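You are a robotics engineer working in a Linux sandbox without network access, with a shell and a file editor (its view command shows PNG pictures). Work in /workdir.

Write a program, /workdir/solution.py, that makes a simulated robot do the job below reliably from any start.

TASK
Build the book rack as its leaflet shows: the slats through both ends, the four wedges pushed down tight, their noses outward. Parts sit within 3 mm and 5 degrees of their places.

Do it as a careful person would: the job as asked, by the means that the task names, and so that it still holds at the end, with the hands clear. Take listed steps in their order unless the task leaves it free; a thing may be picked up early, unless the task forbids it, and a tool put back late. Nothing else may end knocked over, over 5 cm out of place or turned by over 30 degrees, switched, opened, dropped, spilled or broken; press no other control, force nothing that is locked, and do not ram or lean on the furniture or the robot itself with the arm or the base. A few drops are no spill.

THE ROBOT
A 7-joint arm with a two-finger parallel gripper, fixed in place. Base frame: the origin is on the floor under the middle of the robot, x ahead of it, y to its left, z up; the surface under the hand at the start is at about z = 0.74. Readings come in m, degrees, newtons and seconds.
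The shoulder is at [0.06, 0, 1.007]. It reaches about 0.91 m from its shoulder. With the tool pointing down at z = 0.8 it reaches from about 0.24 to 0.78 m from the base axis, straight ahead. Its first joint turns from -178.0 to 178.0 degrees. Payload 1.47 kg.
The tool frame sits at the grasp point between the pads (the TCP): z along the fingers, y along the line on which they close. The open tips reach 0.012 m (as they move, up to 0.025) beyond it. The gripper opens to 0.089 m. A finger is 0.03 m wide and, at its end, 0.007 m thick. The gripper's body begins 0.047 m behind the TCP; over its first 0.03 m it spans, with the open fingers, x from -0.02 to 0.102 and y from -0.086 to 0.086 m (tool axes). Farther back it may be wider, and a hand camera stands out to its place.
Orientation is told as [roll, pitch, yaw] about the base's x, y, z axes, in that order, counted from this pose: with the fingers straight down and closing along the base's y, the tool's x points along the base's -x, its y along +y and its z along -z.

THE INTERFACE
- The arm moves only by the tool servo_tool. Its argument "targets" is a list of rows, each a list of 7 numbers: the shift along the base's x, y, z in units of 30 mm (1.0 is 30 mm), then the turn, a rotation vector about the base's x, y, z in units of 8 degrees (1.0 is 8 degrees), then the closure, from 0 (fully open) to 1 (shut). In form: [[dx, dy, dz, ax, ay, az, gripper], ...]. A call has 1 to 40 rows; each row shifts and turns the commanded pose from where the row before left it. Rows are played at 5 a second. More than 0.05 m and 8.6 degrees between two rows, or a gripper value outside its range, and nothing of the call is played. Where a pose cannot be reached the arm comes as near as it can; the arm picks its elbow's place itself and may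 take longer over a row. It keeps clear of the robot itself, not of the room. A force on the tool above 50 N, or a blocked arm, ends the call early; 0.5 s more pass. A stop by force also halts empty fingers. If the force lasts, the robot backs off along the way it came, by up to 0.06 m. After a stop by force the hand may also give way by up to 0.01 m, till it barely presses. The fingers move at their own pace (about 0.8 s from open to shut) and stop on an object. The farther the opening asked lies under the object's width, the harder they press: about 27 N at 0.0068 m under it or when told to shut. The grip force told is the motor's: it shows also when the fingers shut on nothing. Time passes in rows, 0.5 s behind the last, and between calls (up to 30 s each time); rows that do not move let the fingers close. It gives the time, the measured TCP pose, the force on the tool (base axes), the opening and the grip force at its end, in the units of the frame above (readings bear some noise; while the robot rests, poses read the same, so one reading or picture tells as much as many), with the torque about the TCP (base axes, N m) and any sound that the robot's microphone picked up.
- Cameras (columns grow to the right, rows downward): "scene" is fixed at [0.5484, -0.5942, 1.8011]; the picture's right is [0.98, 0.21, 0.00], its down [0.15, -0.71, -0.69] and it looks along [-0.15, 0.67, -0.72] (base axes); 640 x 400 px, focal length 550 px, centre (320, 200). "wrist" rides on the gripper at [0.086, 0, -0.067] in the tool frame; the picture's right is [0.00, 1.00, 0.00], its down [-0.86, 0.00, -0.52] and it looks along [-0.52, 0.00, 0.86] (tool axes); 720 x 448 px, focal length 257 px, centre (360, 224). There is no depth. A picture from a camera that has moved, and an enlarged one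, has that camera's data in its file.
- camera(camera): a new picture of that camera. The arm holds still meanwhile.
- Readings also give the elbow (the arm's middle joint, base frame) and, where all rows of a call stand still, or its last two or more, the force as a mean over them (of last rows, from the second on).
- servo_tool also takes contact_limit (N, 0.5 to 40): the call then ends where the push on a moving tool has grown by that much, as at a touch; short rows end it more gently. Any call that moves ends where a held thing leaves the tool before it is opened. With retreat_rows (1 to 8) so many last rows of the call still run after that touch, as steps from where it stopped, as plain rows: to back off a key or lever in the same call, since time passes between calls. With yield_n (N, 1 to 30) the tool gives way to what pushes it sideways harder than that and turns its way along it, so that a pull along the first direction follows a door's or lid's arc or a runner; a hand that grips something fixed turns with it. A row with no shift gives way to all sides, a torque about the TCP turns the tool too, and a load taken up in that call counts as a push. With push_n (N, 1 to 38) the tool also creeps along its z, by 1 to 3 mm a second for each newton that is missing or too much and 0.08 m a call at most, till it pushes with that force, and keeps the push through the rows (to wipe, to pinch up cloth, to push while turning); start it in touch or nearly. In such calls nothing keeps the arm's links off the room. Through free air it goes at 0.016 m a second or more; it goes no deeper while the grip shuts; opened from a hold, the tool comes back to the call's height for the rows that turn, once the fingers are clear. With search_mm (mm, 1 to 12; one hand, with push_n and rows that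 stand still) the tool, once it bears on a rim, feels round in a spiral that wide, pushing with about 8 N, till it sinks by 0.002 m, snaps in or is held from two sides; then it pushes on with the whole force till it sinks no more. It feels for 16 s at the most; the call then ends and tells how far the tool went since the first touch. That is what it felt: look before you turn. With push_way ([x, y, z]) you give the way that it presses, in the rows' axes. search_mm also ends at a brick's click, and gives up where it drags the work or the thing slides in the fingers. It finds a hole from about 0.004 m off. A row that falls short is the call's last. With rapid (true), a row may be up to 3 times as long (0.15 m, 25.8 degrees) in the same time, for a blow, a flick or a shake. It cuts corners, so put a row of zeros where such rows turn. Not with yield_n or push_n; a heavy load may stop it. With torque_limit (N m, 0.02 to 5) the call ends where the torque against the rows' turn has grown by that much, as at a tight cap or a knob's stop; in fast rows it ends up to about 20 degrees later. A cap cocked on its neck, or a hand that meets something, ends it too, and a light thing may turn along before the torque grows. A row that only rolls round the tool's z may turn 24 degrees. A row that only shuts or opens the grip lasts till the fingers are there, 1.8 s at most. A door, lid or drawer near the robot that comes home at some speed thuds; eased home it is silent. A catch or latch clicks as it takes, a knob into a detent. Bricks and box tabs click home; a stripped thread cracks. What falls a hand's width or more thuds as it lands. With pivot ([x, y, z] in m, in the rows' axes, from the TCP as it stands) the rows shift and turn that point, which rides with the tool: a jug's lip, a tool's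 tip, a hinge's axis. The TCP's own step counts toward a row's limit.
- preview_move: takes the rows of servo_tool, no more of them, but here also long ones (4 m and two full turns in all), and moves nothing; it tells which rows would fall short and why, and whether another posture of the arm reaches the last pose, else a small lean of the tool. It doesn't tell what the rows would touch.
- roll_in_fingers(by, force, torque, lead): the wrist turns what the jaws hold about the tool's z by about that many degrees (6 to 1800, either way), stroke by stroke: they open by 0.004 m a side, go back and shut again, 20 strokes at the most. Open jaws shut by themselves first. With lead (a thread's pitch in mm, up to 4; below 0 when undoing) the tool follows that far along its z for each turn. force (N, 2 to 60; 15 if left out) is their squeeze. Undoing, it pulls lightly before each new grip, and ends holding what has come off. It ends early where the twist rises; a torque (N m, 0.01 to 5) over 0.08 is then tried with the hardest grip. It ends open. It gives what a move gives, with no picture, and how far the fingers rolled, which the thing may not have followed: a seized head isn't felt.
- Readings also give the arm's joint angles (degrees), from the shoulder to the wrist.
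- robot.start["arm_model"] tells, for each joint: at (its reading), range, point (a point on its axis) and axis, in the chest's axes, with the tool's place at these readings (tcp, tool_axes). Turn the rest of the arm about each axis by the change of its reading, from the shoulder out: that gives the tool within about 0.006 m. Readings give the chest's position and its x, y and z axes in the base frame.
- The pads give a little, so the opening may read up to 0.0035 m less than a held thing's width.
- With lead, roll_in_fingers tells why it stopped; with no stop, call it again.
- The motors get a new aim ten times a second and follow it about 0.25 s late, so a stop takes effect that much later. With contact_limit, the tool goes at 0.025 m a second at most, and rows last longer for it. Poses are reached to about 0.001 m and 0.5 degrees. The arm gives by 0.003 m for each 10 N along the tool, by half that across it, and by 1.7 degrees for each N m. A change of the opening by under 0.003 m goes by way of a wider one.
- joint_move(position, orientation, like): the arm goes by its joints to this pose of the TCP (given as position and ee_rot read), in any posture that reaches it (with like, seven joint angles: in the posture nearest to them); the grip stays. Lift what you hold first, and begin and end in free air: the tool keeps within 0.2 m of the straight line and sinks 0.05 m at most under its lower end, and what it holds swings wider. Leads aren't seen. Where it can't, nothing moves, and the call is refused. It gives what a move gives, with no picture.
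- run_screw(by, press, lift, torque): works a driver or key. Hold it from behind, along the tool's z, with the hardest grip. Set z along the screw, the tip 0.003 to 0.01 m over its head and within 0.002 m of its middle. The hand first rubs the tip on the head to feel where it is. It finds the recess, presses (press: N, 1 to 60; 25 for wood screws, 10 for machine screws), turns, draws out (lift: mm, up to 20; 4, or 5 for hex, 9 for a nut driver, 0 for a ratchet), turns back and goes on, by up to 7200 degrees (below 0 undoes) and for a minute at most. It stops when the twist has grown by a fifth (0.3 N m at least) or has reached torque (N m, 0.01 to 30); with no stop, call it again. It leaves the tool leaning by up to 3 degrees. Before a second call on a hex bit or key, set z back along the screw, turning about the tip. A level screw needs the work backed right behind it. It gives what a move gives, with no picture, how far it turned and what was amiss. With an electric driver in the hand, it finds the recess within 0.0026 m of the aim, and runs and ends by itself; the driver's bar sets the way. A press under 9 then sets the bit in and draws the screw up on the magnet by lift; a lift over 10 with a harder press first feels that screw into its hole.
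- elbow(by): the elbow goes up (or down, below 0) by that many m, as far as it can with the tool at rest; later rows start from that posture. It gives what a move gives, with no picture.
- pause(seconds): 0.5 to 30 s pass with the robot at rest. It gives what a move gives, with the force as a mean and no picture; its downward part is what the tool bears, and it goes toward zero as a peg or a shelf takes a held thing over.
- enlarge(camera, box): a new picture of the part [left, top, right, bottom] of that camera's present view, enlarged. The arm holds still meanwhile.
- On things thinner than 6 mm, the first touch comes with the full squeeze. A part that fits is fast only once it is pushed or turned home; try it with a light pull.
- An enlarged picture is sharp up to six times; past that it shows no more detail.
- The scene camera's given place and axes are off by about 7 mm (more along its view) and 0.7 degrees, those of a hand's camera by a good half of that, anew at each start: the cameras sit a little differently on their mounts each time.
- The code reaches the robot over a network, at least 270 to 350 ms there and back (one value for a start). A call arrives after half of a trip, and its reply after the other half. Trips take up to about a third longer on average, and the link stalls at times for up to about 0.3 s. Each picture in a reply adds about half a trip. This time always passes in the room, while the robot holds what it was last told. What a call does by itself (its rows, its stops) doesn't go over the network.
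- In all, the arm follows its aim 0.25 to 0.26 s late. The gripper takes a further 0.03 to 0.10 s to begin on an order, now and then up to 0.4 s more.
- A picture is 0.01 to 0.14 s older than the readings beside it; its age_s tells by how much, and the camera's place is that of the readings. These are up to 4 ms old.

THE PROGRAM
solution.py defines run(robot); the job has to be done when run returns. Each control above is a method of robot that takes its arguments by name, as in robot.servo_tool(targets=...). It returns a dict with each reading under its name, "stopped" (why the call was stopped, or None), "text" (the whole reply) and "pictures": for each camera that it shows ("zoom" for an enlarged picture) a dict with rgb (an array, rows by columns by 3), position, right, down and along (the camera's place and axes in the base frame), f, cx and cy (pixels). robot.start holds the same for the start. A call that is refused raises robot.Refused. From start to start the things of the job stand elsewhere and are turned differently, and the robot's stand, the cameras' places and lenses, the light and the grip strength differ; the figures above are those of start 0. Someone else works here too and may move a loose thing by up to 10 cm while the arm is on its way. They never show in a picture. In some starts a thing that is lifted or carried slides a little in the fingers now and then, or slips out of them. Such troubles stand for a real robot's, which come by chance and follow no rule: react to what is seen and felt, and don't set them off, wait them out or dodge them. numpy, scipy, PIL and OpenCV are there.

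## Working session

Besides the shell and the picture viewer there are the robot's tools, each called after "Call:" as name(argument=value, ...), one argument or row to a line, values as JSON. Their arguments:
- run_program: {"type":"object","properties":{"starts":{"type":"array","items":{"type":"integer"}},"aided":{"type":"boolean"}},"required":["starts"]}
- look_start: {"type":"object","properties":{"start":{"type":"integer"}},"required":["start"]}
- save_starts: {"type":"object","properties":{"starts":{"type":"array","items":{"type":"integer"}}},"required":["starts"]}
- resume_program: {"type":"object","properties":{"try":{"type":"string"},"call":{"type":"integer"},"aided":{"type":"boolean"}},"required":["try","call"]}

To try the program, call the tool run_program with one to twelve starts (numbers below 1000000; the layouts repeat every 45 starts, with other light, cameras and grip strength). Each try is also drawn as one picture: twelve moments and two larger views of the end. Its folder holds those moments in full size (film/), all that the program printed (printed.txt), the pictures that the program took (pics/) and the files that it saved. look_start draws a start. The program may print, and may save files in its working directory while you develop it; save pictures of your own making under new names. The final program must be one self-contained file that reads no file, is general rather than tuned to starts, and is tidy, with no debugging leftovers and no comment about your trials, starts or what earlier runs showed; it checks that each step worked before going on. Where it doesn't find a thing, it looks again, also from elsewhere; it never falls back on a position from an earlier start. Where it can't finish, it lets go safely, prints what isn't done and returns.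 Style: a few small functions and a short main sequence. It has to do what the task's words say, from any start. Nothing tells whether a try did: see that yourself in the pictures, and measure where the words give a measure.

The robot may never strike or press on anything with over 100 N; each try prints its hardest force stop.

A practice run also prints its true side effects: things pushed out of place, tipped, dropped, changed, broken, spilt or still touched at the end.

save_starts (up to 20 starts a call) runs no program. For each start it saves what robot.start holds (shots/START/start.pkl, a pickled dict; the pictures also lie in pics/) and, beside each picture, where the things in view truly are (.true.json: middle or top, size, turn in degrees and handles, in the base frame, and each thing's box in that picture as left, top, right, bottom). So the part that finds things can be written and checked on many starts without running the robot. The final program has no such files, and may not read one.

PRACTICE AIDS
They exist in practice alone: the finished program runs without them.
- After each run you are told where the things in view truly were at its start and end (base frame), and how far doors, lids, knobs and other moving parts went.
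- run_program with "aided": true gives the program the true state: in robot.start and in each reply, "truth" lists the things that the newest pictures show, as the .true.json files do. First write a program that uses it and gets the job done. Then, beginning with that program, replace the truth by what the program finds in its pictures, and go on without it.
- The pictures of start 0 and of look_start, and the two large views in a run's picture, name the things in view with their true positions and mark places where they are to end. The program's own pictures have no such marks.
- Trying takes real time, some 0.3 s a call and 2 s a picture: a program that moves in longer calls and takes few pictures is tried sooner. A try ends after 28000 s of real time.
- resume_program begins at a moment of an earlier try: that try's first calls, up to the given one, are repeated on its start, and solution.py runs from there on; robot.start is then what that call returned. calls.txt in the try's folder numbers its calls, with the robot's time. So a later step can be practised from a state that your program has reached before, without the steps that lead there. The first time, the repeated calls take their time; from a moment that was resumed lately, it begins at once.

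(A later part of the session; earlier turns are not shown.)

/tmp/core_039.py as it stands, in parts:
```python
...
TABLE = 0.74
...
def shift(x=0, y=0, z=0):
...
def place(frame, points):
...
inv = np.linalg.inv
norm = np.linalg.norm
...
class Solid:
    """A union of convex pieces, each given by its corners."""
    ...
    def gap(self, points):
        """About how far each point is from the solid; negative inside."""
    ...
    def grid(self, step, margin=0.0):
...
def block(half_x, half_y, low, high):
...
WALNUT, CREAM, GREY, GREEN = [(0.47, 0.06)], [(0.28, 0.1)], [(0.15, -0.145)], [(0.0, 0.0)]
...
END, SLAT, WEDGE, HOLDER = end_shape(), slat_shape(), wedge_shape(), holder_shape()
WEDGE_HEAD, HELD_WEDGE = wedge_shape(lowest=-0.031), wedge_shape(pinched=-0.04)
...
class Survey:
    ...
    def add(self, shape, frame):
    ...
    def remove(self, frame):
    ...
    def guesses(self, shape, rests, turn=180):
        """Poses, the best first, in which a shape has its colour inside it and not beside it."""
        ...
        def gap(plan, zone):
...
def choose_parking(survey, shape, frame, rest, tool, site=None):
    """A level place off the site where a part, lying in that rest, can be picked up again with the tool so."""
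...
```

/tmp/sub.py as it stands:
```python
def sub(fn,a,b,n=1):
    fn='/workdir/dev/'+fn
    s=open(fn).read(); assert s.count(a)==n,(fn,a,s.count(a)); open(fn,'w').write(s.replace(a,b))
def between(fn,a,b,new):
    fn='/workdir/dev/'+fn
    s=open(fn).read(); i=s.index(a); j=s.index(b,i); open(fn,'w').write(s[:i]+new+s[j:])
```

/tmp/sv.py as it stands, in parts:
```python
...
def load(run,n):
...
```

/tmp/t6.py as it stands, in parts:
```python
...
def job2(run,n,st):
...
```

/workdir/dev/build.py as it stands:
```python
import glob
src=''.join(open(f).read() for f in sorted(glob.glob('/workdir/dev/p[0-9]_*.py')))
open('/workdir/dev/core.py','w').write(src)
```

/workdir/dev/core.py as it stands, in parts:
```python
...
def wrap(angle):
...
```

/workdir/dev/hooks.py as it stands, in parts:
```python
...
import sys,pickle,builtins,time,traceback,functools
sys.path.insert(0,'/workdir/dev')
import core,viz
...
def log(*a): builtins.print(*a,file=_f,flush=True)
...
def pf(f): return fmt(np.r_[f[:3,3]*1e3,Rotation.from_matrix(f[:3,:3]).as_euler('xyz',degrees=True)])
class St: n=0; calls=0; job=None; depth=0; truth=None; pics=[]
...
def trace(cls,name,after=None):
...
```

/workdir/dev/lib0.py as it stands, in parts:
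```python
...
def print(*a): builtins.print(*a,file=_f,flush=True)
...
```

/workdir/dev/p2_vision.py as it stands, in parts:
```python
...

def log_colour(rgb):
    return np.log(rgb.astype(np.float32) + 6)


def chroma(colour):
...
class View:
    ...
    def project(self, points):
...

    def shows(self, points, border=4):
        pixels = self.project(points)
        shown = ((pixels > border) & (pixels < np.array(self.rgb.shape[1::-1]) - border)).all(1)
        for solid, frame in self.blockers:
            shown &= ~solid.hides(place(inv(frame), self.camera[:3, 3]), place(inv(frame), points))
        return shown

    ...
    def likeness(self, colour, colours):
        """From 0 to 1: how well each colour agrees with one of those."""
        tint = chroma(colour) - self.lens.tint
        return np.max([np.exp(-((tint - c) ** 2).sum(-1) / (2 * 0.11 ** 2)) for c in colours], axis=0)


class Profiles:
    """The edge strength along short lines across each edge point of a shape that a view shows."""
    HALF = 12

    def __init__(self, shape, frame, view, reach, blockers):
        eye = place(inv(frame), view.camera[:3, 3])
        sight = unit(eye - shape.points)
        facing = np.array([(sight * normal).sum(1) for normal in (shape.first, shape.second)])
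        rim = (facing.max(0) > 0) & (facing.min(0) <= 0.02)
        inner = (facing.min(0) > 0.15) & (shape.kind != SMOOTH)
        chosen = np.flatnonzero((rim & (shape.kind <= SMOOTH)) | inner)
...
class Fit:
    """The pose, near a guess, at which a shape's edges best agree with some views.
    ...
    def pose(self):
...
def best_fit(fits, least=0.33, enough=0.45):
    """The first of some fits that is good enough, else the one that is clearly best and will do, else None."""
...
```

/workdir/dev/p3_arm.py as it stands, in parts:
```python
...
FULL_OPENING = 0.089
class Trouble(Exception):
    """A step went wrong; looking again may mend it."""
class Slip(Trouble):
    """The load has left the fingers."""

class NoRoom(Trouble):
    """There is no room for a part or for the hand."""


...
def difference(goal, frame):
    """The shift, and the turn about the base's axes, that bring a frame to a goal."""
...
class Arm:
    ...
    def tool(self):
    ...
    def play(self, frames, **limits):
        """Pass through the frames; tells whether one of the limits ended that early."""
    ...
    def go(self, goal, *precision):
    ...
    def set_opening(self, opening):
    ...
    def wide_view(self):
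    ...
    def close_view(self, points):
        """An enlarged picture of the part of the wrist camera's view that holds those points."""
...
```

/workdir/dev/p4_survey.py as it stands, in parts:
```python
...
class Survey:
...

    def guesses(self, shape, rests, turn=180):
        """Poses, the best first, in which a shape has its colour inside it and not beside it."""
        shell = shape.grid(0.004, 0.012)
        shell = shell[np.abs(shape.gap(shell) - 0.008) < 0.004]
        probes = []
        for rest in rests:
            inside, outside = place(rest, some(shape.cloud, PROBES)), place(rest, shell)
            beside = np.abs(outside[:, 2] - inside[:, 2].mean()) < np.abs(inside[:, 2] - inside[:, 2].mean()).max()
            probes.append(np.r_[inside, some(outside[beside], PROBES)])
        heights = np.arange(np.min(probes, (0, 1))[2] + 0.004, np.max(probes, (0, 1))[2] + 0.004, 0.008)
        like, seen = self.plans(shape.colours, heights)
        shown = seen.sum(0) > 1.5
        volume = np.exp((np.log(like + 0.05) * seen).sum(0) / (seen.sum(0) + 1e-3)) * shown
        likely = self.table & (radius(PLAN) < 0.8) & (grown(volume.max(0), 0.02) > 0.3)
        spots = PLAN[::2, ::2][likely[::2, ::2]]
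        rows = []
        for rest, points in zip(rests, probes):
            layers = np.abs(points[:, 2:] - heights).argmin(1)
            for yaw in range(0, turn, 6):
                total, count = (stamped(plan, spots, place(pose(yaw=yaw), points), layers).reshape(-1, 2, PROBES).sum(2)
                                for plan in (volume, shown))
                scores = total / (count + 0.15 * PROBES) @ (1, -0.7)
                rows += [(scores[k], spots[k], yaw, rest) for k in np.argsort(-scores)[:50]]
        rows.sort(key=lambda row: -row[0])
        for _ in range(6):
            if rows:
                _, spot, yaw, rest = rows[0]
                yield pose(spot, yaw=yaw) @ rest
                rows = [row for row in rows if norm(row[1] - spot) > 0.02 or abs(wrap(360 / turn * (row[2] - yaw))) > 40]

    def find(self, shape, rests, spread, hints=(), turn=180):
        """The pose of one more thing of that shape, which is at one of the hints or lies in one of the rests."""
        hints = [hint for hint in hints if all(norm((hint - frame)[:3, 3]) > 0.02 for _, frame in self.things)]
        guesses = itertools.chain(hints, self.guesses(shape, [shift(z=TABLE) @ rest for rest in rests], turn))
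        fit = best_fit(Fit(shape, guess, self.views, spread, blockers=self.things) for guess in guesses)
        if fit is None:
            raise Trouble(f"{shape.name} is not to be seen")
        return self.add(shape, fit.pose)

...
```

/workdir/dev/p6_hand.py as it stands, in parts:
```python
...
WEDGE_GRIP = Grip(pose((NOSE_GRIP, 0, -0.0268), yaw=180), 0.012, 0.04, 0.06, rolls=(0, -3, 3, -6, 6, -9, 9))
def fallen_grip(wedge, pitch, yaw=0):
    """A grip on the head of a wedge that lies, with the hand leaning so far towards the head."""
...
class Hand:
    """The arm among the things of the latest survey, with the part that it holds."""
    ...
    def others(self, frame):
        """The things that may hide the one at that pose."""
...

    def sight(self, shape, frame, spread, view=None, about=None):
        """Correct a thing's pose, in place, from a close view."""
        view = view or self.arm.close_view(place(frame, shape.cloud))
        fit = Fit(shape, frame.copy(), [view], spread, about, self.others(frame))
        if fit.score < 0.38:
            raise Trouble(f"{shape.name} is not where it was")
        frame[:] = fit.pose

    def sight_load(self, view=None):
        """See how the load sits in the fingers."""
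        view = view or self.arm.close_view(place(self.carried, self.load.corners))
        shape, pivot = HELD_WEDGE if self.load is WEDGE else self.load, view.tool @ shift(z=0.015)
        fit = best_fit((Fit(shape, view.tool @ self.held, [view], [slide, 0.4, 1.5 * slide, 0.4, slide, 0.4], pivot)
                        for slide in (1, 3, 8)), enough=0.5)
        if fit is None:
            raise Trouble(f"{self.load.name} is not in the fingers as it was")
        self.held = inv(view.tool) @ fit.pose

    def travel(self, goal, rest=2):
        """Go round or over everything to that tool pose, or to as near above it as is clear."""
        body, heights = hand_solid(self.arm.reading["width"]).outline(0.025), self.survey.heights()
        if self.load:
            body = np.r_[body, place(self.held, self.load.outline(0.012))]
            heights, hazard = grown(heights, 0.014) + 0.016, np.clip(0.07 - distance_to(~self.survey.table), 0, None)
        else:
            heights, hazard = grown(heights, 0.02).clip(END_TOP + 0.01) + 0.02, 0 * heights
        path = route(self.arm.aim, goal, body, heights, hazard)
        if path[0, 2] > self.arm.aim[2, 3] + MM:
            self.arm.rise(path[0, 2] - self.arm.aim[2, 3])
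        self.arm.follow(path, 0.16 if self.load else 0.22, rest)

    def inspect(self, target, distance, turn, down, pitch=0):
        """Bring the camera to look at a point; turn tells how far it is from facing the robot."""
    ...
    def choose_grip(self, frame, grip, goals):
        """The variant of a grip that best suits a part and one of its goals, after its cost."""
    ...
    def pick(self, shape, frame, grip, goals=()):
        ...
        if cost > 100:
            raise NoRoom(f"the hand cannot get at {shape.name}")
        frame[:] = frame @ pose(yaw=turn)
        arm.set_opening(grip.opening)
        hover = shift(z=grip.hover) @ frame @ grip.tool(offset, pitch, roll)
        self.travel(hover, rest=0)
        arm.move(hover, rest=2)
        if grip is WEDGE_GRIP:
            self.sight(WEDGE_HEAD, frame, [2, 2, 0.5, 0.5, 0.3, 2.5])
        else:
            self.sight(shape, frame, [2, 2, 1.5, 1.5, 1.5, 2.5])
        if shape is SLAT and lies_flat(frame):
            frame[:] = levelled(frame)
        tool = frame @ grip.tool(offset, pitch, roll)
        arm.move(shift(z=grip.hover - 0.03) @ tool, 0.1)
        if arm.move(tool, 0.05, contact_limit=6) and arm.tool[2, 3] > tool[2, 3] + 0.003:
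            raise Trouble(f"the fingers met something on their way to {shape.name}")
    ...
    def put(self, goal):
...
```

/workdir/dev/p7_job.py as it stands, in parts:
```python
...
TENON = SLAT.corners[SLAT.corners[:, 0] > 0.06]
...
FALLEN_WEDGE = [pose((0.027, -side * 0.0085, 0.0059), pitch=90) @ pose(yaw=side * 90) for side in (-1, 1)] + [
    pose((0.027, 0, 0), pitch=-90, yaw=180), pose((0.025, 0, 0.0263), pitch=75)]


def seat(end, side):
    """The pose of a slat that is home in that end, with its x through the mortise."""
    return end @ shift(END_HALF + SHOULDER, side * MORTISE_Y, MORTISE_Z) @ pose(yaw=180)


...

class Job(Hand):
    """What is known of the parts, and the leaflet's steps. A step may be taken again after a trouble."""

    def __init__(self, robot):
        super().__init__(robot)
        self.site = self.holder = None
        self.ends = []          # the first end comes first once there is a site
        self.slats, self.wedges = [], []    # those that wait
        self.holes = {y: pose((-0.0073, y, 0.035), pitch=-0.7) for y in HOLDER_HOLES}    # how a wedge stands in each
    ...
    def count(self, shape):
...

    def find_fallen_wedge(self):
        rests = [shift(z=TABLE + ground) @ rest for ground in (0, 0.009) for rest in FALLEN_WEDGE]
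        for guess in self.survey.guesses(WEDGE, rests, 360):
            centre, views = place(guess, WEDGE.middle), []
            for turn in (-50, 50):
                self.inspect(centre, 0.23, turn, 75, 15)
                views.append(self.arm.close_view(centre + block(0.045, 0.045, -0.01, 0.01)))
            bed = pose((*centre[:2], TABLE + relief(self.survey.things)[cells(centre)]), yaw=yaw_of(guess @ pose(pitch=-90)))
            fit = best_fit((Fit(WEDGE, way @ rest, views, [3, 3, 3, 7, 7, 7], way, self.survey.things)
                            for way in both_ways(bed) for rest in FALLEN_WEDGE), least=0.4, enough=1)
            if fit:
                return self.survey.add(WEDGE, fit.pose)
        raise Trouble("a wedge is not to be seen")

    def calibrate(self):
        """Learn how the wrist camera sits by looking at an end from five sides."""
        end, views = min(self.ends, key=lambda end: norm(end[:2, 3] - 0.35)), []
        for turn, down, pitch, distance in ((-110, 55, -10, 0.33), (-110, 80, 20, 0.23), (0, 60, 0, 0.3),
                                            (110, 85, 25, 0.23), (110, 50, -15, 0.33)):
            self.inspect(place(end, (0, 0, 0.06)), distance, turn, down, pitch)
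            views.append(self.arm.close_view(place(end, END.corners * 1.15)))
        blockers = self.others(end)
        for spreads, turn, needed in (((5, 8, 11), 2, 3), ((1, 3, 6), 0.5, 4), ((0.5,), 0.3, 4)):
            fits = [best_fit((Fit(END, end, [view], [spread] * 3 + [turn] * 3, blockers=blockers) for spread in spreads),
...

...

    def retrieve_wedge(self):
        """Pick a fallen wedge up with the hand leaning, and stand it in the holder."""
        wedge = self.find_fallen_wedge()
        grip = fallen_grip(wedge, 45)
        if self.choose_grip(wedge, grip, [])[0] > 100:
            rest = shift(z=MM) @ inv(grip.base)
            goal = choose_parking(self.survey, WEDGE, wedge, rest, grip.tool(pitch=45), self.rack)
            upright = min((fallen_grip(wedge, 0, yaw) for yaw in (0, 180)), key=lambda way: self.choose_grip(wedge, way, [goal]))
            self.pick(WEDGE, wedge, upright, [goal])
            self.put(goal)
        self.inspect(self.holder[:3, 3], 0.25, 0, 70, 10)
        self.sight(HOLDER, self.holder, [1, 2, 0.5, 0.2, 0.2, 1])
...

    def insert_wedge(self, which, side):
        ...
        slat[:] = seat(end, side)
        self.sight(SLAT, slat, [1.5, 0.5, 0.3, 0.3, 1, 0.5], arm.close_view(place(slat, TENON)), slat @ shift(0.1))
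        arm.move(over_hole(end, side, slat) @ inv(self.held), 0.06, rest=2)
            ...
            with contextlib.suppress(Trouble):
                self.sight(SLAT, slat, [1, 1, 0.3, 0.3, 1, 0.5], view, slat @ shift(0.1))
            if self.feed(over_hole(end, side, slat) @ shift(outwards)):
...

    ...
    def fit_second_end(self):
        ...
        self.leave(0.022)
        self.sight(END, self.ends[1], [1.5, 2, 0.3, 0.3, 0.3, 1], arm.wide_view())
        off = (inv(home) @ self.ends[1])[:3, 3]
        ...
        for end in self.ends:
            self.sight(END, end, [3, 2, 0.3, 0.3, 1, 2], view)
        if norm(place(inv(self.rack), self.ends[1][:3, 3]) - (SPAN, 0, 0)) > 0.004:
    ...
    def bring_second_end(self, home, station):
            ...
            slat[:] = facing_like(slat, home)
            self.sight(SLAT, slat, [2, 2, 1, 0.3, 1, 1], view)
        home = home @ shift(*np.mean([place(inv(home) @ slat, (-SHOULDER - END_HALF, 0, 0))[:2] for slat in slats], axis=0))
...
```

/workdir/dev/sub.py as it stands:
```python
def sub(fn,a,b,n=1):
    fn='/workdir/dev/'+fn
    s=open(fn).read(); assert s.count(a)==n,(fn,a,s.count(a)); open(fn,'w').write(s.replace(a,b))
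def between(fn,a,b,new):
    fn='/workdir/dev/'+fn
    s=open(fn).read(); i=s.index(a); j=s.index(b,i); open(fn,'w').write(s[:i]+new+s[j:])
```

```bash
cd /workdir/dev
cat > /tmp/e1.py <<'E'
import sys; sys.path.insert(0,'/workdir/dev')
from sub import *
between('p2_vision.py','''        """From 0 to 1: how well each colour agrees with one of those."""''','''

class Profiles''','''        """From 0 to 1: how well each colour agrees with one of those. In strong light cream shows as white."""
        tint = chroma(colour) - self.lens.tint
        like = np.max([np.exp(-((tint - c) ** 2).sum(-1) / (2 * 0.11 ** 2)) for c in colours], axis=0)
        return np.maximum(like, colour.mean(-1) > GLARE) if colours is CREAM else like
''')
sub('p2_vision.py','''def log_colour(rgb):''','''GLARE = np.log(240)


def log_colour(rgb):''')
between('p6_hand.py','''    def sight_load(self, view=None):''','''    def travel(''','''    def sight_load(self, view=None):
        """See how the load sits in the fingers, in which it may have slid down."""
        shape, corners = HELD_WEDGE if self.load is WEDGE else self.load, place(self.carried, self.load.corners)

        def fitted(view, sunk, slide, turn):
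            return Fit(shape, shift(z=-sunk) @ view.tool @ self.held, [view],
                       [slide, 0.4, 1.5 * slide, turn, slide, turn], view.tool @ shift(z=0.015))

        def fits():
            close = view or self.arm.close_view(corners)
            yield from (fitted(close, 0, slide, 0.4) for slide in (1, 3, 8))
            wider = self.arm.close_view(np.r_[corners, corners - (0, 0, 0.035)])
            yield from (fitted(wider, sunk, 4, turn) for turn in (0.4, 4) for sunk in (0, 0.008, 0.016, 0.024))

        fit = best_fit(fits(), enough=0.5)
        if fit is None:
            raise Trouble(f"{self.load.name} is not in the fingers as it was")
        self.held = inv(self.arm.tool) @ fit.pose

''')
sub('p6_hand.py','''        self.held = inv(self.arm.tool) @ fit.pose
''','''        self.held = inv(fit.lines[0].view.tool) @ fit.pose
''')
between('p6_hand.py','''    def sight(self, shape, frame, spread, view=None, about=None):''','''    def sight_load(''','''    def sight(self, shape, frame, *spreads, view=None, about=None):
        """Correct a thing's pose, in place, from a close view; later spreads serve where the first fits badly."""
        view = view or self.arm.close_view(place(frame, shape.cloud))
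        fit = best_fit((Fit(shape, frame.copy(), [view], spread, about, self.others(frame)) for spread in spreads),
                       least=0.38, enough=0.5)
        if fit is None:
            raise Trouble(f"{shape.name} is not where it was")
        frame[:] = fit.pose

''')
sub('p6_hand.py','''self.sight(WEDGE_HEAD, frame, [2, 2, 0.5, 0.5, 0.3, 2.5])''','''self.sight(WEDGE_HEAD, frame, [2, 2, 0.5, 0.5, 0.3, 2.5], [2, 3, 3, 4, 2, 2.5])''')
sub('p7_job.py','''[1.5, 0.5, 0.3, 0.3, 1, 0.5], arm.close_view(place(slat, TENON)), slat @ shift(0.1))''','''[1.5, 0.5, 0.3, 0.3, 1, 0.5], view=arm.close_view(place(slat, TENON)),
                   about=slat @ shift(0.1))''')
sub('p7_job.py','''[1, 1, 0.3, 0.3, 1, 0.5], view, slat @ shift(0.1))''','''[1, 1, 0.3, 0.3, 1, 0.5], view=view, about=slat @ shift(0.1))''')
sub('p7_job.py','''[1.5, 2, 0.3, 0.3, 0.3, 1], arm.wide_view())''','''[1.5, 2, 0.3, 0.3, 0.3, 1], view=arm.wide_view())''')
sub('p7_job.py','''[3, 2, 0.3, 0.3, 1, 2], view)''','''[3, 2, 0.3, 0.3, 1, 2], view=view)''')
sub('p7_job.py','''[2, 2, 1, 0.3, 1, 1], view)''','''[2, 2, 1, 0.3, 1, 1], view=view)''')

between('p7_job.py','''    def find_fallen_wedge(self):''','''    def calibrate(self):''','''    def find_fallen_wedge(self):
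        rests = [shift(z=TABLE + ground) @ rest for ground in (0, 0.012, 0.045) for rest in FALLEN_WEDGE]
        for guess in self.survey.guesses(WEDGE, rests, 360):
            with contextlib.suppress(NotFound):
                return self.study_wedge(place(guess, WEDGE.middle))
        raise NotFound("a wedge is not to be seen")

    def study_wedge(self, centre):
        """Look at a place from three sides; returns the pose of the wedge that lies there."""
        views, things = [], self.survey.things
        self.arm.set_opening(0.04)
        for turn, down, pitch in ((-70, 60, 5), (0, 85, 25), (70, 60, 5)):
            self.inspect(centre, 0.23, turn, down, pitch)
            views.append(self.arm.close_view(centre + NEARBY.corners * 0.8))
        fits = [Fit(WEDGE, guess, views, [3, 3, 3, 5, 5, 10], guess @ pose(WEDGE.middle), things)
                for guess in ways_to_lie(cream_body(views, centre, things))]
        fit = best_fit(fits, least=0.5, enough=1)
        if fit is None:
            raise NotFound("a wedge is not where it was")
        return self.survey.add(WEDGE, fit.pose)

''')
sub('p7_job.py','''class Job(Hand):''','''def cream_body(views, centre, things):
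    """The points near a place that have the wedges' colour in every view that shows them."""
    points = centre + NEARBY.grid(0.0025)
    for shape, frame in things:
        points = points[shape.gap(place(inv(frame), points)) > 0.005 * (shape in (END, WEDGE))]
    points = points[points[:, 2] > TABLE]
    shown = np.array([view.shows(points, things) for view in views])
    cream = [view.likeness(log_colour(view.colours_at(points)), CREAM) > 0.3 for view in views]
    return points[(cream | ~shown).all(0) & (shown.sum(0) > 1)]


def ways_to_lie(points):
    """Poses in which a wedge lies along those points; none where they are too few to be one."""
    if len(points) < 200:
        return
    middle = points.mean(0)
    along = np.linalg.eigh(np.cov(points.T))[1][:, -1]
    for (x, y, z), roll in itertools.product((along, -along), (0, 90, 180, 270)):
        turn = pose(middle, pitch=np.degrees(np.arccos(z)), yaw=np.degrees(np.arctan2(y, x)))
        yield turn @ pose(yaw=roll) @ pose(-WEDGE.middle)


class Job(Hand):''')
sub('p7_job.py','''def seat(end, side):''','''def seat(end, side):''')
sub('p7_job.py','''pose((0.025, 0, 0.0263), pitch=75)]
''','''pose((0.025, 0, 0.0263), pitch=75)]
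NEARBY = Solid([block(0.06, 0.06, -0.035, 0.035)])
''')
sub('p2_vision.py','''    def shows(self, points, border=4):
        pixels = self.project(points)
        shown = ((pixels > border) & (pixels < np.array(self.rgb.shape[1::-1]) - border)).all(1)
        for solid, frame in self.blockers:''','''    def colours_at(self, points):
        columns, rows = self.project(points).round().astype(int).T
        return self.rgb[rows.clip(0, len(self.rgb) - 1), columns.clip(0, self.rgb.shape[1] - 1)]

    def shows(self, points, things=()):
        pixels = self.project(points)
        shown = ((pixels > 4) & (pixels < np.array(self.rgb.shape[1::-1]) - 4)).all(1)
        for solid, frame in [*self.blockers, *things]:''')
sub('p3_arm.py','''class NoRoom(Trouble):''','''class NotFound(Trouble):
    """A thing is not where it was looked for."""


class NoRoom(Trouble):''')
between('p7_job.py','''        wedge = self.find_fallen_wedge()
''','''        self.inspect(self.holder[:3, 3]''','''        wedge = self.find_fallen_wedge()
        if wedge[2, 2] > 0.95:
            return self.wedges.append(wedge)
        if not lies_square(wedge) or self.choose_grip(wedge, fallen_grip(wedge, 45), [])[0] > 100:
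            wedge = self.park_wedge(wedge)
        grip = fallen_grip(wedge, 45)
''')
sub('p7_job.py','''    def retrieve_wedge(self):''','''    def park_wedge(self, wedge):
        """Lay a fallen wedge down where the leaning hand can get at it; returns its new pose."""
        grip = fallen_grip(wedge, 45)
        rest = shift(z=-place(inv(grip.base), WEDGE.corners)[:, 2].min()) @ inv(grip.base)
        goal = choose_parking(self.survey, WEDGE, wedge, rest, grip.tool(pitch=45), self.rack)
        upright = min((fallen_grip(wedge, 0, yaw) for yaw in (0, 180)), key=lambda way: self.choose_grip(wedge, way, [goal]))
        self.pick(WEDGE, wedge, upright, [goal])
        self.survey.remove(self.put(goal))
        return self.study_wedge(place(wedge, WEDGE.middle))

    def retrieve_wedge(self):''')
sub('p7_job.py','''def ways_to_lie(points):''','''def lies_square(wedge):
    """Whether a wedge lies about level, with two opposite faces upright for the fingers."""
    return -0.15 < wedge[2, 2] < 0.35 and np.abs(wedge[2, :2]).min() < 0.1


def ways_to_lie(points):''')
E
python3 /tmp/e1.py; grep -n "shows(" p*.py; cat >> hooks.py <<'E'

trace(Job,'park_wedge'); trace(Job,'study_wedge',lambda j,r:log('   studied',*St.sv,pf(r)) or St.sv.clear())
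_cb=core.cream_body
def cb(views,centre,things):
    pts=_cb(views,centre,things); St.sv.clear()
    names={id(v):k for k,v in vars(core).items() if isinstance(v,Shape)}
    pickle.dump(([(v.rgb,v.told,v.f,v.centre,v.tool) for v in views],views[0].lens.error,views[0].lens.tint,centre,[(names[id(s)],f) for s,f in things]),open('study%d.pkl'%St.calls,'wb'))
    log('   cream',len(pts),'c%d'%St.calls); return pts
core.cream_body=cb
def drops(shape,seed):
    """let the load go at a random place of its first carry in each step"""
    rng=np.random.default_rng(seed); armed=set(); _tr=Hand.travel
    def travel(j,goal,*a,**k):
        key=(j.count(SLAT),j.count(WEDGE))
        if j.load is not shape or key in armed or (shape is WEDGE and j.grip is not WEDGE_GRIP): return _tr(j,goal,*a,**k)
        armed.add(key); arm=j.arm; play=arm.play; share=rng.uniform(.12,.95)
        def cut(frames,**lim):
            if len(frames)<9 or norm(frames[-1][:2,3]-arm.aim[:2,3])<.03: return play(frames,**lim)
            frames=frames[:40]; n=int(share*len(frames)); frames=frames[:n+4]
            rows=[[*map(float,difference(b,a)/([.03]*3+[8]*3)),1-(arm.opening if i<n-1 else j.grip.width+.008)/FULL_OPENING] for i,(a,b) in enumerate(zip([arm.aim]+frames,frames))]
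            arm.reading=arm.robot.servo_tool(targets=rows); arm.aim=arm.tool; arm.opening=j.grip.width+.008
            log('   DROP at %.2f'%share,pf(frames[n]@j.held)); raise Slip('dropped on purpose')
        arm.play=cut
        try: return _tr(j,goal,*a,**k)
        finally: del arm.play
    Hand.travel=travel
E
cat > ../solution.py <<'E'
import sys; sys.path.insert(0,'/workdir/dev')
import hooks
def run(robot):
    hooks.drops(hooks.WEDGE,int(abs(robot.start['pictures']['scene']['position'][0])*1e5)); hooks.go(robot)
E
python3 build.py; cd /tmp; python3 - <<'E'
import sys; sys.path.insert(0,'/tmp')
from t6 import *
for n,st in ((36,23),(164,151),(331,318)):
    j=job2('039_start45',n,st); print(len(j.wedges))
for run,n,st in (('036_start9',205,192),('039_start63',412,399),('039_start63',525,512),('039_start48',235,222),('039_start48',371,358)):
    j=job2(run,n,st); t=time.time()
    rests = [shift(z=TABLE + ground) @ rest for ground in (0, 0.012,0.045) for rest in FALLEN_WEDGE]
    print(run,[place(g,WEDGE.middle).round(3).tolist() for g in j.survey.guesses(WEDGE,rests,360)][:3],round(time.time()-t,1))
t=time.time(); p=cream_body(j.survey.views,np.array([.675,.278,.75]),j.survey.things); print(len(p),p.mean(0),time.time()-t)
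for g in ways_to_lie(p): print(g[:3,2].round(2),place(g,WEDGE.middle).round(3))
E
```

```text
p2_vision.py:56:    def shows(self, points, things=()):
p2_vision.py:94:        chosen = chosen[view.shows(place(frame, shape.points[chosen]))]
p4_survey.py:90:                          for view, colour in zip(self.views, self.colours) if view.shows(points).all()] or [0])
p7_job.py:46:    darkening = (colour[:-6] - colour[6:]) @ (1.5, 0, -0.5) * view.shows(points[0])[6:]
p7_job.py:56:    shown = np.array([view.shows(points, things) for view in views])
4
4
4
036_start9 [[0.565, 0.251, 0.763], [0.564, 0.252, 0.761], [0.579, 0.237, 0.763]] 18.8
039_start63 [[0.685, 0.195, 0.751], [0.692, 0.188, 0.761], [0.669, 0.211, 0.763]] 7.5
039_start63 [[0.611, 0.045, 0.751], [0.613, 0.043, 0.751], [0.597, 0.059, 0.751]] 7.8
039_start48 [[0.54, 0.116, 0.758], [0.54, 0.124, 0.761], [0.54, 0.1, 0.761]] 5.7
039_start48 [[0.66, 0.308, 0.761], [0.668, 0.308, 0.746], [0.66, 0.309, 0.751]] 5.8
3210 [0.66294493 0.30411994 0.75987384] 2.444612503051758
[ 0.34 -0.94  0.06] [0.663 0.304 0.76 ]
[ 0.34 -0.94  0.06] [0.663 0.304 0.76 ]
[ 0.34 -0.94  0.06] [0.663 0.304 0.76 ]
[ 0.34 -0.94  0.06] [0.663 0.304 0.76 ]
[-0.34  0.94 -0.06] [0.663 0.304 0.76 ]
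[-0.34  0.94 -0.06] [0.663 0.304 0.76 ]
[-0.34  0.94 -0.06] [0.663 0.304 0.76 ]
[-0.34  0.94 -0.06] [0.663 0.304 0.76 ]
```

```bash
cd /workdir/dev; cat > /tmp/e2.py <<'E'
import sys; sys.path.insert(0,'/workdir/dev')
from sub import *
sub('p4_survey.py','''    def guesses(self, shape, rests, turn=180):
        """Poses, the best first, in which a shape has its colour inside it and not beside it."""''','''    def guesses(self, shape, rests, turn=180, apart=0.02, askew=40):
        """Poses, the best first, in which a shape has its colour inside it and not beside it.

        It is alike after the given turn. Any two guesses lie so far apart or so far askew.
        """''')
sub('p4_survey.py','''if norm(row[1] - spot) > 0.02 or abs(wrap(360 / turn * (row[2] - yaw))) > 40]''','''
                        if norm(row[1] - spot) > apart or abs(wrap(360 / turn * (row[2] - yaw))) > askew]''')
sub('p4_survey.py','''[row for row in rows 
''','''[row for row in rows
''')
sub('p4_survey.py','''    def find(self, shape, rests, spread, hints=(), turn=180):''','''    def find(self, shape, rests, spread, hints=()):''')
sub('p4_survey.py','''for rest in rests], turn))''','''for rest in rests]))''')
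sub('p7_job.py','''self.survey.guesses(WEDGE, rests, 360):''','''self.survey.guesses(WEDGE, rests, 360, 0.045, 180):''')
E
python3 /tmp/e2.py; python3 build.py; python3 -c "import core"
```

```text
(no output)
```

Call:
run_program(
  starts=[90,91,92,93,94,95,96,97,98,99,100,101],
)

```text
start 90: the program ran to its end; ended at 1411 s after 602 calls; force stops 0; side effects: none; picture: runs/040_start90/film.png
truly, at the start (base frame, m): rack end middle [0.343, 0.425, 0.802], turned 143.0 degrees; rack end middle [0.633, 0.235, 0.807], turned 41.0 degrees; slat middle [0.137, 0.558, 0.767], turned 55.0 degrees; slat middle [0.205, 0.51, 0.767], turned 55.0 degrees; wedge middle [0.565, 0.005, 0.782], turned -51.0 degrees; wedge middle [0.608, 0.04, 0.782], turned -51.0 degrees; wedge middle [0.651, 0.075, 0.782], turned -51.0 degrees; wedge middle [0.694, 0.109, 0.782], turned -51.0 degrees; wedge board middle [0.601, 0.121, 0.759], turned -51.0 degrees
truly, at the end (base frame, m): rack end middle [0.394, 0.216, 0.802], turned 97.0 degrees; rack end middle [0.373, 0.392, 0.802], turned 97.0 degrees; slat middle [0.351, 0.3, 0.785], turned 97.0 degrees; slat middle [0.417, 0.308, 0.785], turned 97.0 degrees; wedge middle [0.43, 0.199, 0.793], turned -83.0 degrees; wedge middle [0.613, 0.283, 0.75], turned -65.0 degrees; wedge middle [0.693, 0.109, 0.782], turned -51.0 degrees; wedge board middle [0.6, 0.12, 0.759], turned -51.0 degrees; book rack leaflet middle [0.53, 0.646, 0.873], turned -50.0 degrees
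the first wedge: dropped on purpose
the second wedge: dropped on purpose
the third wedge: dropped on purpose
the third wedge: the hand cannot get at a wedge
the third wedge: the hand cannot get at a wedge
the third wedge: the hand cannot get at a wedge
the third wedge: the hand cannot get at a wedge
Not done: the third wedge, the fourth wedge, tightening the wedges

start 91: the program ran to its end; ended at 1020 s after 474 calls; force stops 0; side effects: none; picture: runs/040_start91/film.png
truly, at the start (base frame, m): rack end middle [0.177, 0.428, 0.802], turned -74.0 degrees; rack end middle [0.4, 0.445, 0.802], turned -39.0 degrees; slat middle [0.064, 0.661, 0.767], turned 48.0 degrees; slat middle [0.127, 0.604, 0.767], turned 48.0 degrees; wedge middle [0.508, 0.146, 0.782], turned -56.0 degrees; wedge middle [0.553, 0.177, 0.782], turned -56.0 degrees; wedge middle [0.599, 0.207, 0.782], turned -56.0 degrees; wedge middle [0.645, 0.238, 0.782], turned -56.0 degrees; wedge board middle [0.553, 0.258, 0.759], turned -56.0 degrees
truly, at the end (base frame, m): rack end middle [0.177, 0.428, 0.802], turned -74.0 degrees; rack end middle [0.477, 0.418, 0.802], turned -46.0 degrees; slat middle [0.391, 0.462, 0.783], turned 133.0 degrees; slat middle [0.439, 0.504, 0.784], turned 134.0 degrees; wedge middle [0.515, 0.425, 0.794], turned -46.0 degrees; wedge middle [0.5, 0.259, 0.761], turned 21.0 degrees; wedge middle [0.596, 0.211, 0.782], turned -57.0 degrees; wedge middle [0.642, 0.24, 0.782], turned -57.0 degrees; wedge board middle [0.551, 0.262, 0.759], turned -57.0 degrees
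the first wedge: dropped on purpose
the first wedge: out of reach
the first wedge: out of reach
the second wedge: dropped on purpose
the second wedge: the hand cannot get at a wedge
the second wedge: the hand cannot get at a wedge
the second wedge: the hand cannot get at a wedge
the second wedge: the hand cannot get at a wedge
Not done: the second wedge, the second end, the third wedge, the fourth wedge, tightening the wedges

start 92: the program ran to its end; ended at 897 s after 343 calls; force stops 0; side effects: none; picture: runs/040_start92/film.png
truly, at the start (base frame, m): rack end middle [0.329, 0.512, 0.802], turned -45.0 degrees; rack end middle [0.434, 0.382, 0.802], turned 39.0 degrees; slat middle [0.055, 0.638, 0.767], turned 45.0 degrees; slat middle [0.15, 0.487, 0.746], turned 49.0 degrees; wedge middle [0.521, 0.027, 0.782], turned -40.0 degrees; wedge middle [0.557, 0.069, 0.782], turned -40.0 degrees; wedge middle [0.592, 0.111, 0.782], turned -40.0 degrees; wedge middle [0.628, 0.153, 0.782], turned -40.0 degrees; wedge board middle [0.535, 0.147, 0.759], turned -40.0 degrees
truly, at the end (base frame, m): rack end middle [0.329, 0.512, 0.802], turned -45.0 degrees; rack end middle [0.302, 0.289, 0.802], turned 26.0 degrees; slat middle [0.369, 0.357, 0.783], turned 25.0 degrees; slat middle [0.397, 0.3, 0.783], turned 26.0 degrees; wedge middle [0.425, 0.03, 0.751], turned -97.0 degrees; wedge middle [0.557, 0.07, 0.782], turned -40.0 degrees; wedge middle [0.593, 0.112, 0.782], turned -40.0 degrees; wedge middle [0.628, 0.154, 0.782], turned -40.0 degrees; wedge board middle [0.535, 0.147, 0.759], turned -40.0 degrees
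the first slat: the fingers met something on their way to a slat
the first wedge: dropped on purpose
the first wedge: it slipped out of the fingers
the first wedge: the hand cannot get at a wedge
the first wedge: the hand cannot get at a wedge
the first wedge: the hand cannot get at a wedge
Not done: the first wedge, the second wedge, the second end, the third wedge, the fourth wedge, tightening the wedges

start 93: the program ran to its end; ended at 828 s after 338 calls; force stops 0; side effects: none; picture: runs/040_start93/film.png
truly, at the start (base frame, m): rack end middle [0.384, 0.406, 0.802], turned -109.0 degrees; rack end middle [0.647, 0.273, 0.807], turned 176.0 degrees; slat middle [0.237, 0.629, 0.767], turned 47.0 degrees; slat middle [0.299, 0.572, 0.767], turned 47.0 degrees; wedge middle [0.643, 0.042, 0.782], turned -49.0 degrees; wedge middle [0.684, 0.078, 0.782], turned -49.0 degrees; wedge middle [0.726, 0.114, 0.782], turned -49.0 degrees; wedge middle [0.767, 0.15, 0.782], turned -49.0 degrees; slat board middle [0.268, 0.601, 0.75], turned -43.0 degrees; duster middle [0.026, 0.732, 0.758], its own corners [[0.026, 0.819, 0.741], [0.138, 0.764, 0.753], [-0.02, 0.6, 0.741], [-0.079, 0.778, 0.741]], 34% lying open
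truly, at the end (base frame, m): rack end middle [0.463, 0.266, 0.802], turned -89.0 degrees; rack end middle [0.647, 0.273, 0.807], turned 176.0 degrees; slat middle [0.428, 0.355, 0.783], turned 91.0 degrees; slat middle [0.492, 0.356, 0.783], turned 92.0 degrees; wedge middle [0.586, 0.125, 0.761], turned 31.0 degrees; wedge middle [0.684, 0.078, 0.782], turned -49.0 degrees; wedge middle [0.725, 0.114, 0.782], turned -49.0 degrees; wedge middle [0.767, 0.15, 0.782], turned -49.0 degrees; wedge board middle [0.674, 0.158, 0.759], turned -49.0 degrees
the first wedge: dropped on purpose
the first wedge: a wedge is not to be seen
the first wedge: the hand cannot get at a wedge
the first wedge: the hand cannot get at a wedge
the first wedge: the hand cannot get at a wedge
Not done: the first wedge, the second wedge, the second end, the third wedge, the fourth wedge, tightening the wedges

start 94: the program ran to its end; ended at 1419 s after 668 calls; force stops 0; side effects: none; picture: runs/040_start94/film.png
truly, at the start (base frame, m): rack end middle [0.33, 0.548, 0.802], turned -175.0 degrees; rack end middle [0.334, 0.311, 0.802], turned -130.0 degrees; slat middle [0.078, 0.66, 0.767], turned 51.0 degrees; slat middle [0.144, 0.607, 0.767], turned 51.0 degrees; wedge middle [0.516, 0.028, 0.782], turned -29.0 degrees; wedge middle [0.542, 0.076, 0.782], turned -29.0 degrees; wedge middle [0.569, 0.124, 0.782], turned -29.0 degrees; wedge middle [0.596, 0.172, 0.782], turned -29.0 degrees; slat board middle [0.111, 0.633, 0.75], turned -39.0 degrees
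truly, at the end (base frame, m): rack end middle [0.33, 0.548, 0.802], turned -175.0 degrees; rack end middle [0.16, 0.428, 0.802], turned -43.0 degrees; slat middle [0.247, 0.389, 0.783], turned 136.0 degrees; slat middle [0.203, 0.343, 0.783], turned -43.0 degrees; wedge middle [0.483, 0.146, 0.755], turned 145.0 degrees; wedge middle [0.543, 0.077, 0.782], turned -29.0 degrees; wedge middle [0.57, 0.125, 0.782], turned -29.0 degrees; wedge middle [0.597, 0.173, 0.782], turned -29.0 degrees; wedge board middle [0.506, 0.149, 0.759], turned -29.0 degrees
the first wedge: dropped on purpose
the first wedge: the wedge does not go into the holder
the first wedge: the wedge does not go into the holder
the first wedge: the wedge does not go into the holder
the first wedge: the wedge does not go into the holder
Not done: the first wedge, the second wedge, the second end, the third wedge, the fourth wedge, tightening the wedges

start 95: the program ran to its end; ended at 827 s after 338 calls; force stops 0; side effects: none; picture: runs/040_start95/film.png
truly, at the start (base frame, m): rack end middle [0.332, 0.45, 0.802], turned -64.0 degrees; rack end middle [0.426, 0.254, 0.802], turned -95.0 degrees; slat middle [0.179, 0.6, 0.767], turned 45.0 degrees; slat middle [0.239, 0.541, 0.767], turned 45.0 degrees; wedge middle [0.64, 0.057, 0.782], turned -50.0 degrees; wedge middle [0.682, 0.092, 0.782], turned -50.0 degrees; wedge middle [0.724, 0.127, 0.782], turned -50.0 degrees; wedge middle [0.766, 0.163, 0.782], turned -50.0 degrees; slat board middle [0.209, 0.57, 0.75], turned -45.0 degrees
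truly, at the end (base frame, m): rack end middle [0.395, 0.514, 0.802], turned -30.0 degrees; rack end middle [0.395, 0.378, 0.802], turned -97.0 degrees; slat middle [0.488, 0.496, 0.783], turned -31.0 degrees; slat middle [0.458, 0.443, 0.783], turned -28.0 degrees; wedge middle [0.389, 0.318, 0.746], turned -164.0 degrees; wedge middle [0.682, 0.092, 0.782], turned -50.0 degrees; wedge middle [0.724, 0.127, 0.782], turned -50.0 degrees; wedge middle [0.766, 0.163, 0.782], turned -50.0 degrees; slat board middle [0.209, 0.57, 0.75], turned -45.0 degrees; duster middle [0.026, 0.732, 0.758], its own corners [[0.026, 0.819, 0.741], [0.138, 0.764, 0.753], [-0.02, 0.6, 0.741], [-0.079, 0.778, 0.741]], 34% lying open; orange t-shirt middle [0.187, 0.861, 0.783], its own corners (two of the hem, then the upper outer ends) [[0.26, 0.801, 0.744], [0.168, 0.856, 0.742], [0.334, 0.895, 0.752], [0.186, 0.769, 0.741]], the middle of its top edge [0.132, 0.962, 0.744], 12% lying open
the first slat: the slat is not home
the first wedge: dropped on purpose
the first wedge: out of reach
the first wedge: out of reach
the first wedge: out of reach
the first wedge: out of reach
Not done: the first wedge, the second wedge, the second end, the third wedge, the fourth wedge, tightening the wedges

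start 96: the program ran to its end; ended at 1824 s after 860 calls; force stops 0; side effects: none; picture: runs/040_start96/film.png
truly, at the start (base frame, m): rack end middle [0.188, 0.514, 0.802], turned 100.0 degrees; rack end middle [0.34, 0.422, 0.802], turned 123.0 degrees; slat middle [0.077, 0.749, 0.767], turned 46.0 degrees; slat middle [0.286, 0.688, 0.752], turned 127.0 degrees; wedge middle [0.523, 0.2, 0.782], turned -57.0 degrees; wedge middle [0.569, 0.23, 0.782], turned -57.0 degrees; wedge middle [0.615, 0.26, 0.782], turned -57.0 degrees; wedge middle [0.661, 0.29, 0.782], turned -57.0 degrees; wedge board middle [0.57, 0.311, 0.759], turned -57.0 degrees
truly, at the end (base frame, m): rack end middle [0.439, 0.447, 0.802], turned -147.0 degrees; rack end middle [0.291, 0.349, 0.802], turned -147.0 degrees; slat middle [0.347, 0.426, 0.785], turned 33.0 degrees; slat middle [0.383, 0.371, 0.785], turned 33.0 degrees; wedge middle [0.475, 0.431, 0.793], turned 33.0 degrees; wedge middle [0.291, 0.31, 0.793], turned -147.0 degrees; wedge middle [0.255, 0.365, 0.793], turned -147.0 degrees; wedge middle [0.439, 0.486, 0.793], turned 33.0 degrees; wedge board middle [0.566, 0.311, 0.759], turned -58.0 degrees; book rack leaflet middle [0.497, 0.841, 0.873], turned -58.0 degrees
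the first slat: the slat is not home
the first wedge: dropped on purpose
the second wedge: dropped on purpose
the third wedge: dropped on purpose
the third wedge: the hand cannot get at a wedge
the fourth wedge: dropped on purpose
The rack is built.

start 97: the program ran to its end; ended at 653 s after 285 calls; force stops 0; side effects: none; picture: runs/040_start97/film.png
truly, at the start (base frame, m): rack end middle [0.511, 0.421, 0.802], turned 62.0 degrees; rack end middle [0.502, 0.133, 0.807], turned -114.0 degrees; slat middle [0.205, 0.593, 0.767], turned 44.0 degrees; slat middle [0.283, 0.449, 0.746], turned -136.0 degrees; wedge middle [0.638, -0.028, 0.782], turned -43.0 degrees; wedge middle [0.676, 0.012, 0.782], turned -43.0 degrees; wedge middle [0.713, 0.053, 0.782], turned -43.0 degrees; wedge middle [0.751, 0.093, 0.782], turned -43.0 degrees; wedge board middle [0.657, 0.091, 0.759], turned -43.0 degrees
truly, at the end (base frame, m): rack end middle [0.448, 0.472, 0.802], turned 135.0 degrees; rack end middle [0.502, 0.134, 0.807], turned -114.0 degrees; slat middle [0.488, 0.386, 0.783], turned -45.0 degrees; slat middle [0.534, 0.432, 0.783], turned 135.0 degrees; wedge middle [0.578, 0.045, 0.755], turned -35.0 degrees; wedge middle [0.676, 0.013, 0.782], turned -43.0 degrees; wedge middle [0.713, 0.053, 0.782], turned -43.0 degrees; wedge middle [0.751, 0.093, 0.782], turned -43.0 degrees; book rack leaflet middle [0.685, 0.588, 0.873], turned -52.0 degrees; wedge board middle [0.657, 0.091, 0.759], turned -43.0 degrees; slat board middle [0.234, 0.563, 0.75], turned -46.0 degrees
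the first slat: the hand cannot get at a slat
the first wedge: dropped on purpose
the first wedge: a wedge is not where it was
the first wedge: out of reach
the first wedge: out of reach
the first wedge: out of reach
Not done: the first wedge, the second wedge, the second end, the third wedge, the fourth wedge, tightening the wedges

start 98: the program ran to its end; ended at 732 s after 312 calls; force stops 0; side effects: none; picture: runs/040_start98/film.png
truly, at the start (base frame, m): rack end middle [0.386, 0.427, 0.802], turned -52.0 degrees; rack end middle [0.518, 0.191, 0.811], turned 119.0 degrees; slat middle [0.228, 0.619, 0.767], turned 41.0 degrees; slat middle [0.283, 0.556, 0.767], turned 41.0 degrees; wedge middle [0.602, 0.111, 0.782], turned -44.0 degrees; wedge middle [0.64, 0.15, 0.782], turned -44.0 degrees; wedge middle [0.679, 0.189, 0.782], turned -44.0 degrees; wedge middle [0.717, 0.229, 0.782], turned -44.0 degrees; wedge board middle [0.624, 0.229, 0.759], turned -44.0 degrees
truly, at the end (base frame, m): rack end middle [0.3, 0.367, 0.802], turned 16.0 degrees; rack end middle [0.517, 0.19, 0.811], turned 119.0 degrees; slat middle [0.378, 0.422, 0.783], turned 15.0 degrees; slat middle [0.395, 0.362, 0.783], turned 17.0 degrees; wedge middle [0.517, 0.345, 0.746], turned 64.0 degrees; wedge middle [0.639, 0.148, 0.782], turned -44.0 degrees; wedge middle [0.678, 0.187, 0.782], turned -44.0 degrees; wedge middle [0.717, 0.227, 0.782], turned -44.0 degrees; wedge board middle [0.623, 0.227, 0.759], turned -44.0 degrees; book rack leaflet middle [0.614, 0.708, 0.873], turned -49.0 degrees; slat board middle [0.256, 0.588, 0.75], turned -49.0 degrees
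the second slat: it slipped out of the fingers
the first wedge: dropped on purpose
the first wedge: the hand cannot get at a wedge
the first wedge: the hand cannot get at a wedge
the first wedge: the hand cannot get at a wedge
the first wedge: the hand cannot get at a wedge
Not done: the first wedge, the second wedge, the second end, the third wedge, the fourth wedge, tightening the wedges

start 99: the program ran to its end; ended at 683 s after 313 calls; force stops 0; side effects: none; picture: runs/040_start99/film.png
truly, at the start (base frame, m): rack end middle [0.195, 0.466, 0.802], turned 49.0 degrees; rack end middle [0.416, 0.379, 0.802], turned -148.0 degrees; slat middle [0.093, 0.682, 0.767], turned 46.0 degrees; slat middle [0.154, 0.624, 0.767], turned 46.0 degrees; wedge middle [0.542, 0.109, 0.782], turned -46.0 degrees; wedge middle [0.581, 0.147, 0.782], turned -46.0 degrees; wedge middle [0.621, 0.185, 0.782], turned -46.0 degrees; wedge middle [0.66, 0.223, 0.782], turned -46.0 degrees; wedge board middle [0.567, 0.227, 0.759], turned -46.0 degrees
truly, at the end (base frame, m): rack end middle [0.195, 0.466, 0.802], turned 49.0 degrees; rack end middle [0.495, 0.402, 0.802], turned -47.0 degrees; slat middle [0.411, 0.446, 0.783], turned 132.0 degrees; slat middle [0.459, 0.49, 0.783], turned 133.0 degrees; wedge middle [0.535, 0.108, 0.792], turned -136.0 degrees; wedge middle [0.582, 0.147, 0.782], turned -46.0 degrees; wedge middle [0.621, 0.185, 0.782], turned -46.0 degrees; wedge middle [0.661, 0.224, 0.782], turned -46.0 degrees; wedge board middle [0.567, 0.227, 0.759], turned -46.0 degrees
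the first wedge: dropped on purpose
the first wedge: out of reach
the first wedge: out of reach
the first wedge: out of reach
the first wedge: out of reach
Not done: the first wedge, the second wedge, the second end, the third wedge, the fourth wedge, tightening the wedges

start 100: the program ran to its end; ended at 850 s after 343 calls; force stops 0; side effects: none; picture: runs/040_start100/film.png
truly, at the start (base frame, m): rack end middle [0.386, 0.392, 0.802], turned -146.0 degrees; rack end middle [0.525, 0.254, 0.807], turned -69.0 degrees; slat middle [0.201, 0.665, 0.767], turned 64.0 degrees; slat middle [0.276, 0.627, 0.767], turned 64.0 degrees; wedge middle [0.619, 0.175, 0.782], turned -48.0 degrees; wedge middle [0.659, 0.213, 0.782], turned -48.0 degrees; wedge middle [0.7, 0.25, 0.782], turned -48.0 degrees; wedge middle [0.74, 0.287, 0.782], turned -48.0 degrees
truly, at the end (base frame, m): rack end middle [0.324, 0.422, 0.802], turned -169.0 degrees; rack end middle [0.524, 0.254, 0.807], turned -69.0 degrees; slat middle [0.407, 0.471, 0.783], turned 11.0 degrees; slat middle [0.42, 0.408, 0.783], turned 12.0 degrees; wedge middle [0.514, 0.385, 0.746], turned 107.0 degrees; wedge middle [0.659, 0.212, 0.782], turned -48.0 degrees; wedge middle [0.699, 0.249, 0.782], turned -48.0 degrees; wedge middle [0.74, 0.286, 0.782], turned -48.0 degrees; wedge board middle [0.647, 0.292, 0.759], turned -48.0 degrees; book rack leaflet middle [0.642, 0.734, 0.873], turned -40.0 degrees; slat board middle [0.238, 0.646, 0.75], turned -27.0 degrees
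the second slat: it slipped out of the fingers
the first wedge: dropped on purpose
the first wedge: the hand cannot get at a wedge
the first wedge: the hand cannot get at a wedge
the first wedge: the hand cannot get at a wedge
the first wedge: the hand cannot get at a wedge
Not done: the first wedge, the second wedge, the second end, the third wedge, the fourth wedge, tightening the wedges

start 101: the program ran to its end; ended at 646 s after 278 calls; force stops 0; side effects: none; picture: runs/040_start101/film.png
truly, at the start (base frame, m): rack end middle [0.357, 0.375, 0.802], turned -159.0 degrees; rack end middle [0.435, 0.126, 0.811], turned 24.0 degrees; slat middle [0.068, 0.64, 0.767], turned 51.0 degrees; slat middle [0.134, 0.587, 0.767], turned 51.0 degrees; wedge middle [0.524, 0.064, 0.782], turned -47.0 degrees; wedge middle [0.564, 0.102, 0.782], turned -47.0 degrees; wedge middle [0.605, 0.139, 0.782], turned -47.0 degrees; wedge middle [0.645, 0.177, 0.782], turned -47.0 degrees
truly, at the end (base frame, m): rack end middle [0.437, 0.355, 0.802], turned 165.0 degrees; rack end middle [0.435, 0.126, 0.811], turned 24.0 degrees; slat middle [0.342, 0.347, 0.783], turned -15.0 degrees; slat middle [0.36, 0.41, 0.783], turned 165.0 degrees; wedge middle [0.561, 0.37, 0.746], turned 135.0 degrees; wedge middle [0.565, 0.102, 0.782], turned -47.0 degrees; wedge middle [0.605, 0.14, 0.782], turned -47.0 degrees; wedge middle [0.645, 0.177, 0.782], turned -47.0 degrees; book rack leaflet middle [0.508, 0.638, 0.873], turned -41.0 degrees; wedge board middle [0.551, 0.182, 0.759], turned -47.0 degrees
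the first wedge: dropped on purpose
the first wedge: the hand cannot get at a wedge
the first wedge: the hand cannot get at a wedge
the first wedge: the hand cannot get at a wedge
the first wedge: the hand cannot get at a wedge
Not done: the first wedge, the second wedge, the second end, the third wedge, the fourth wedge, tightening the wedges
```

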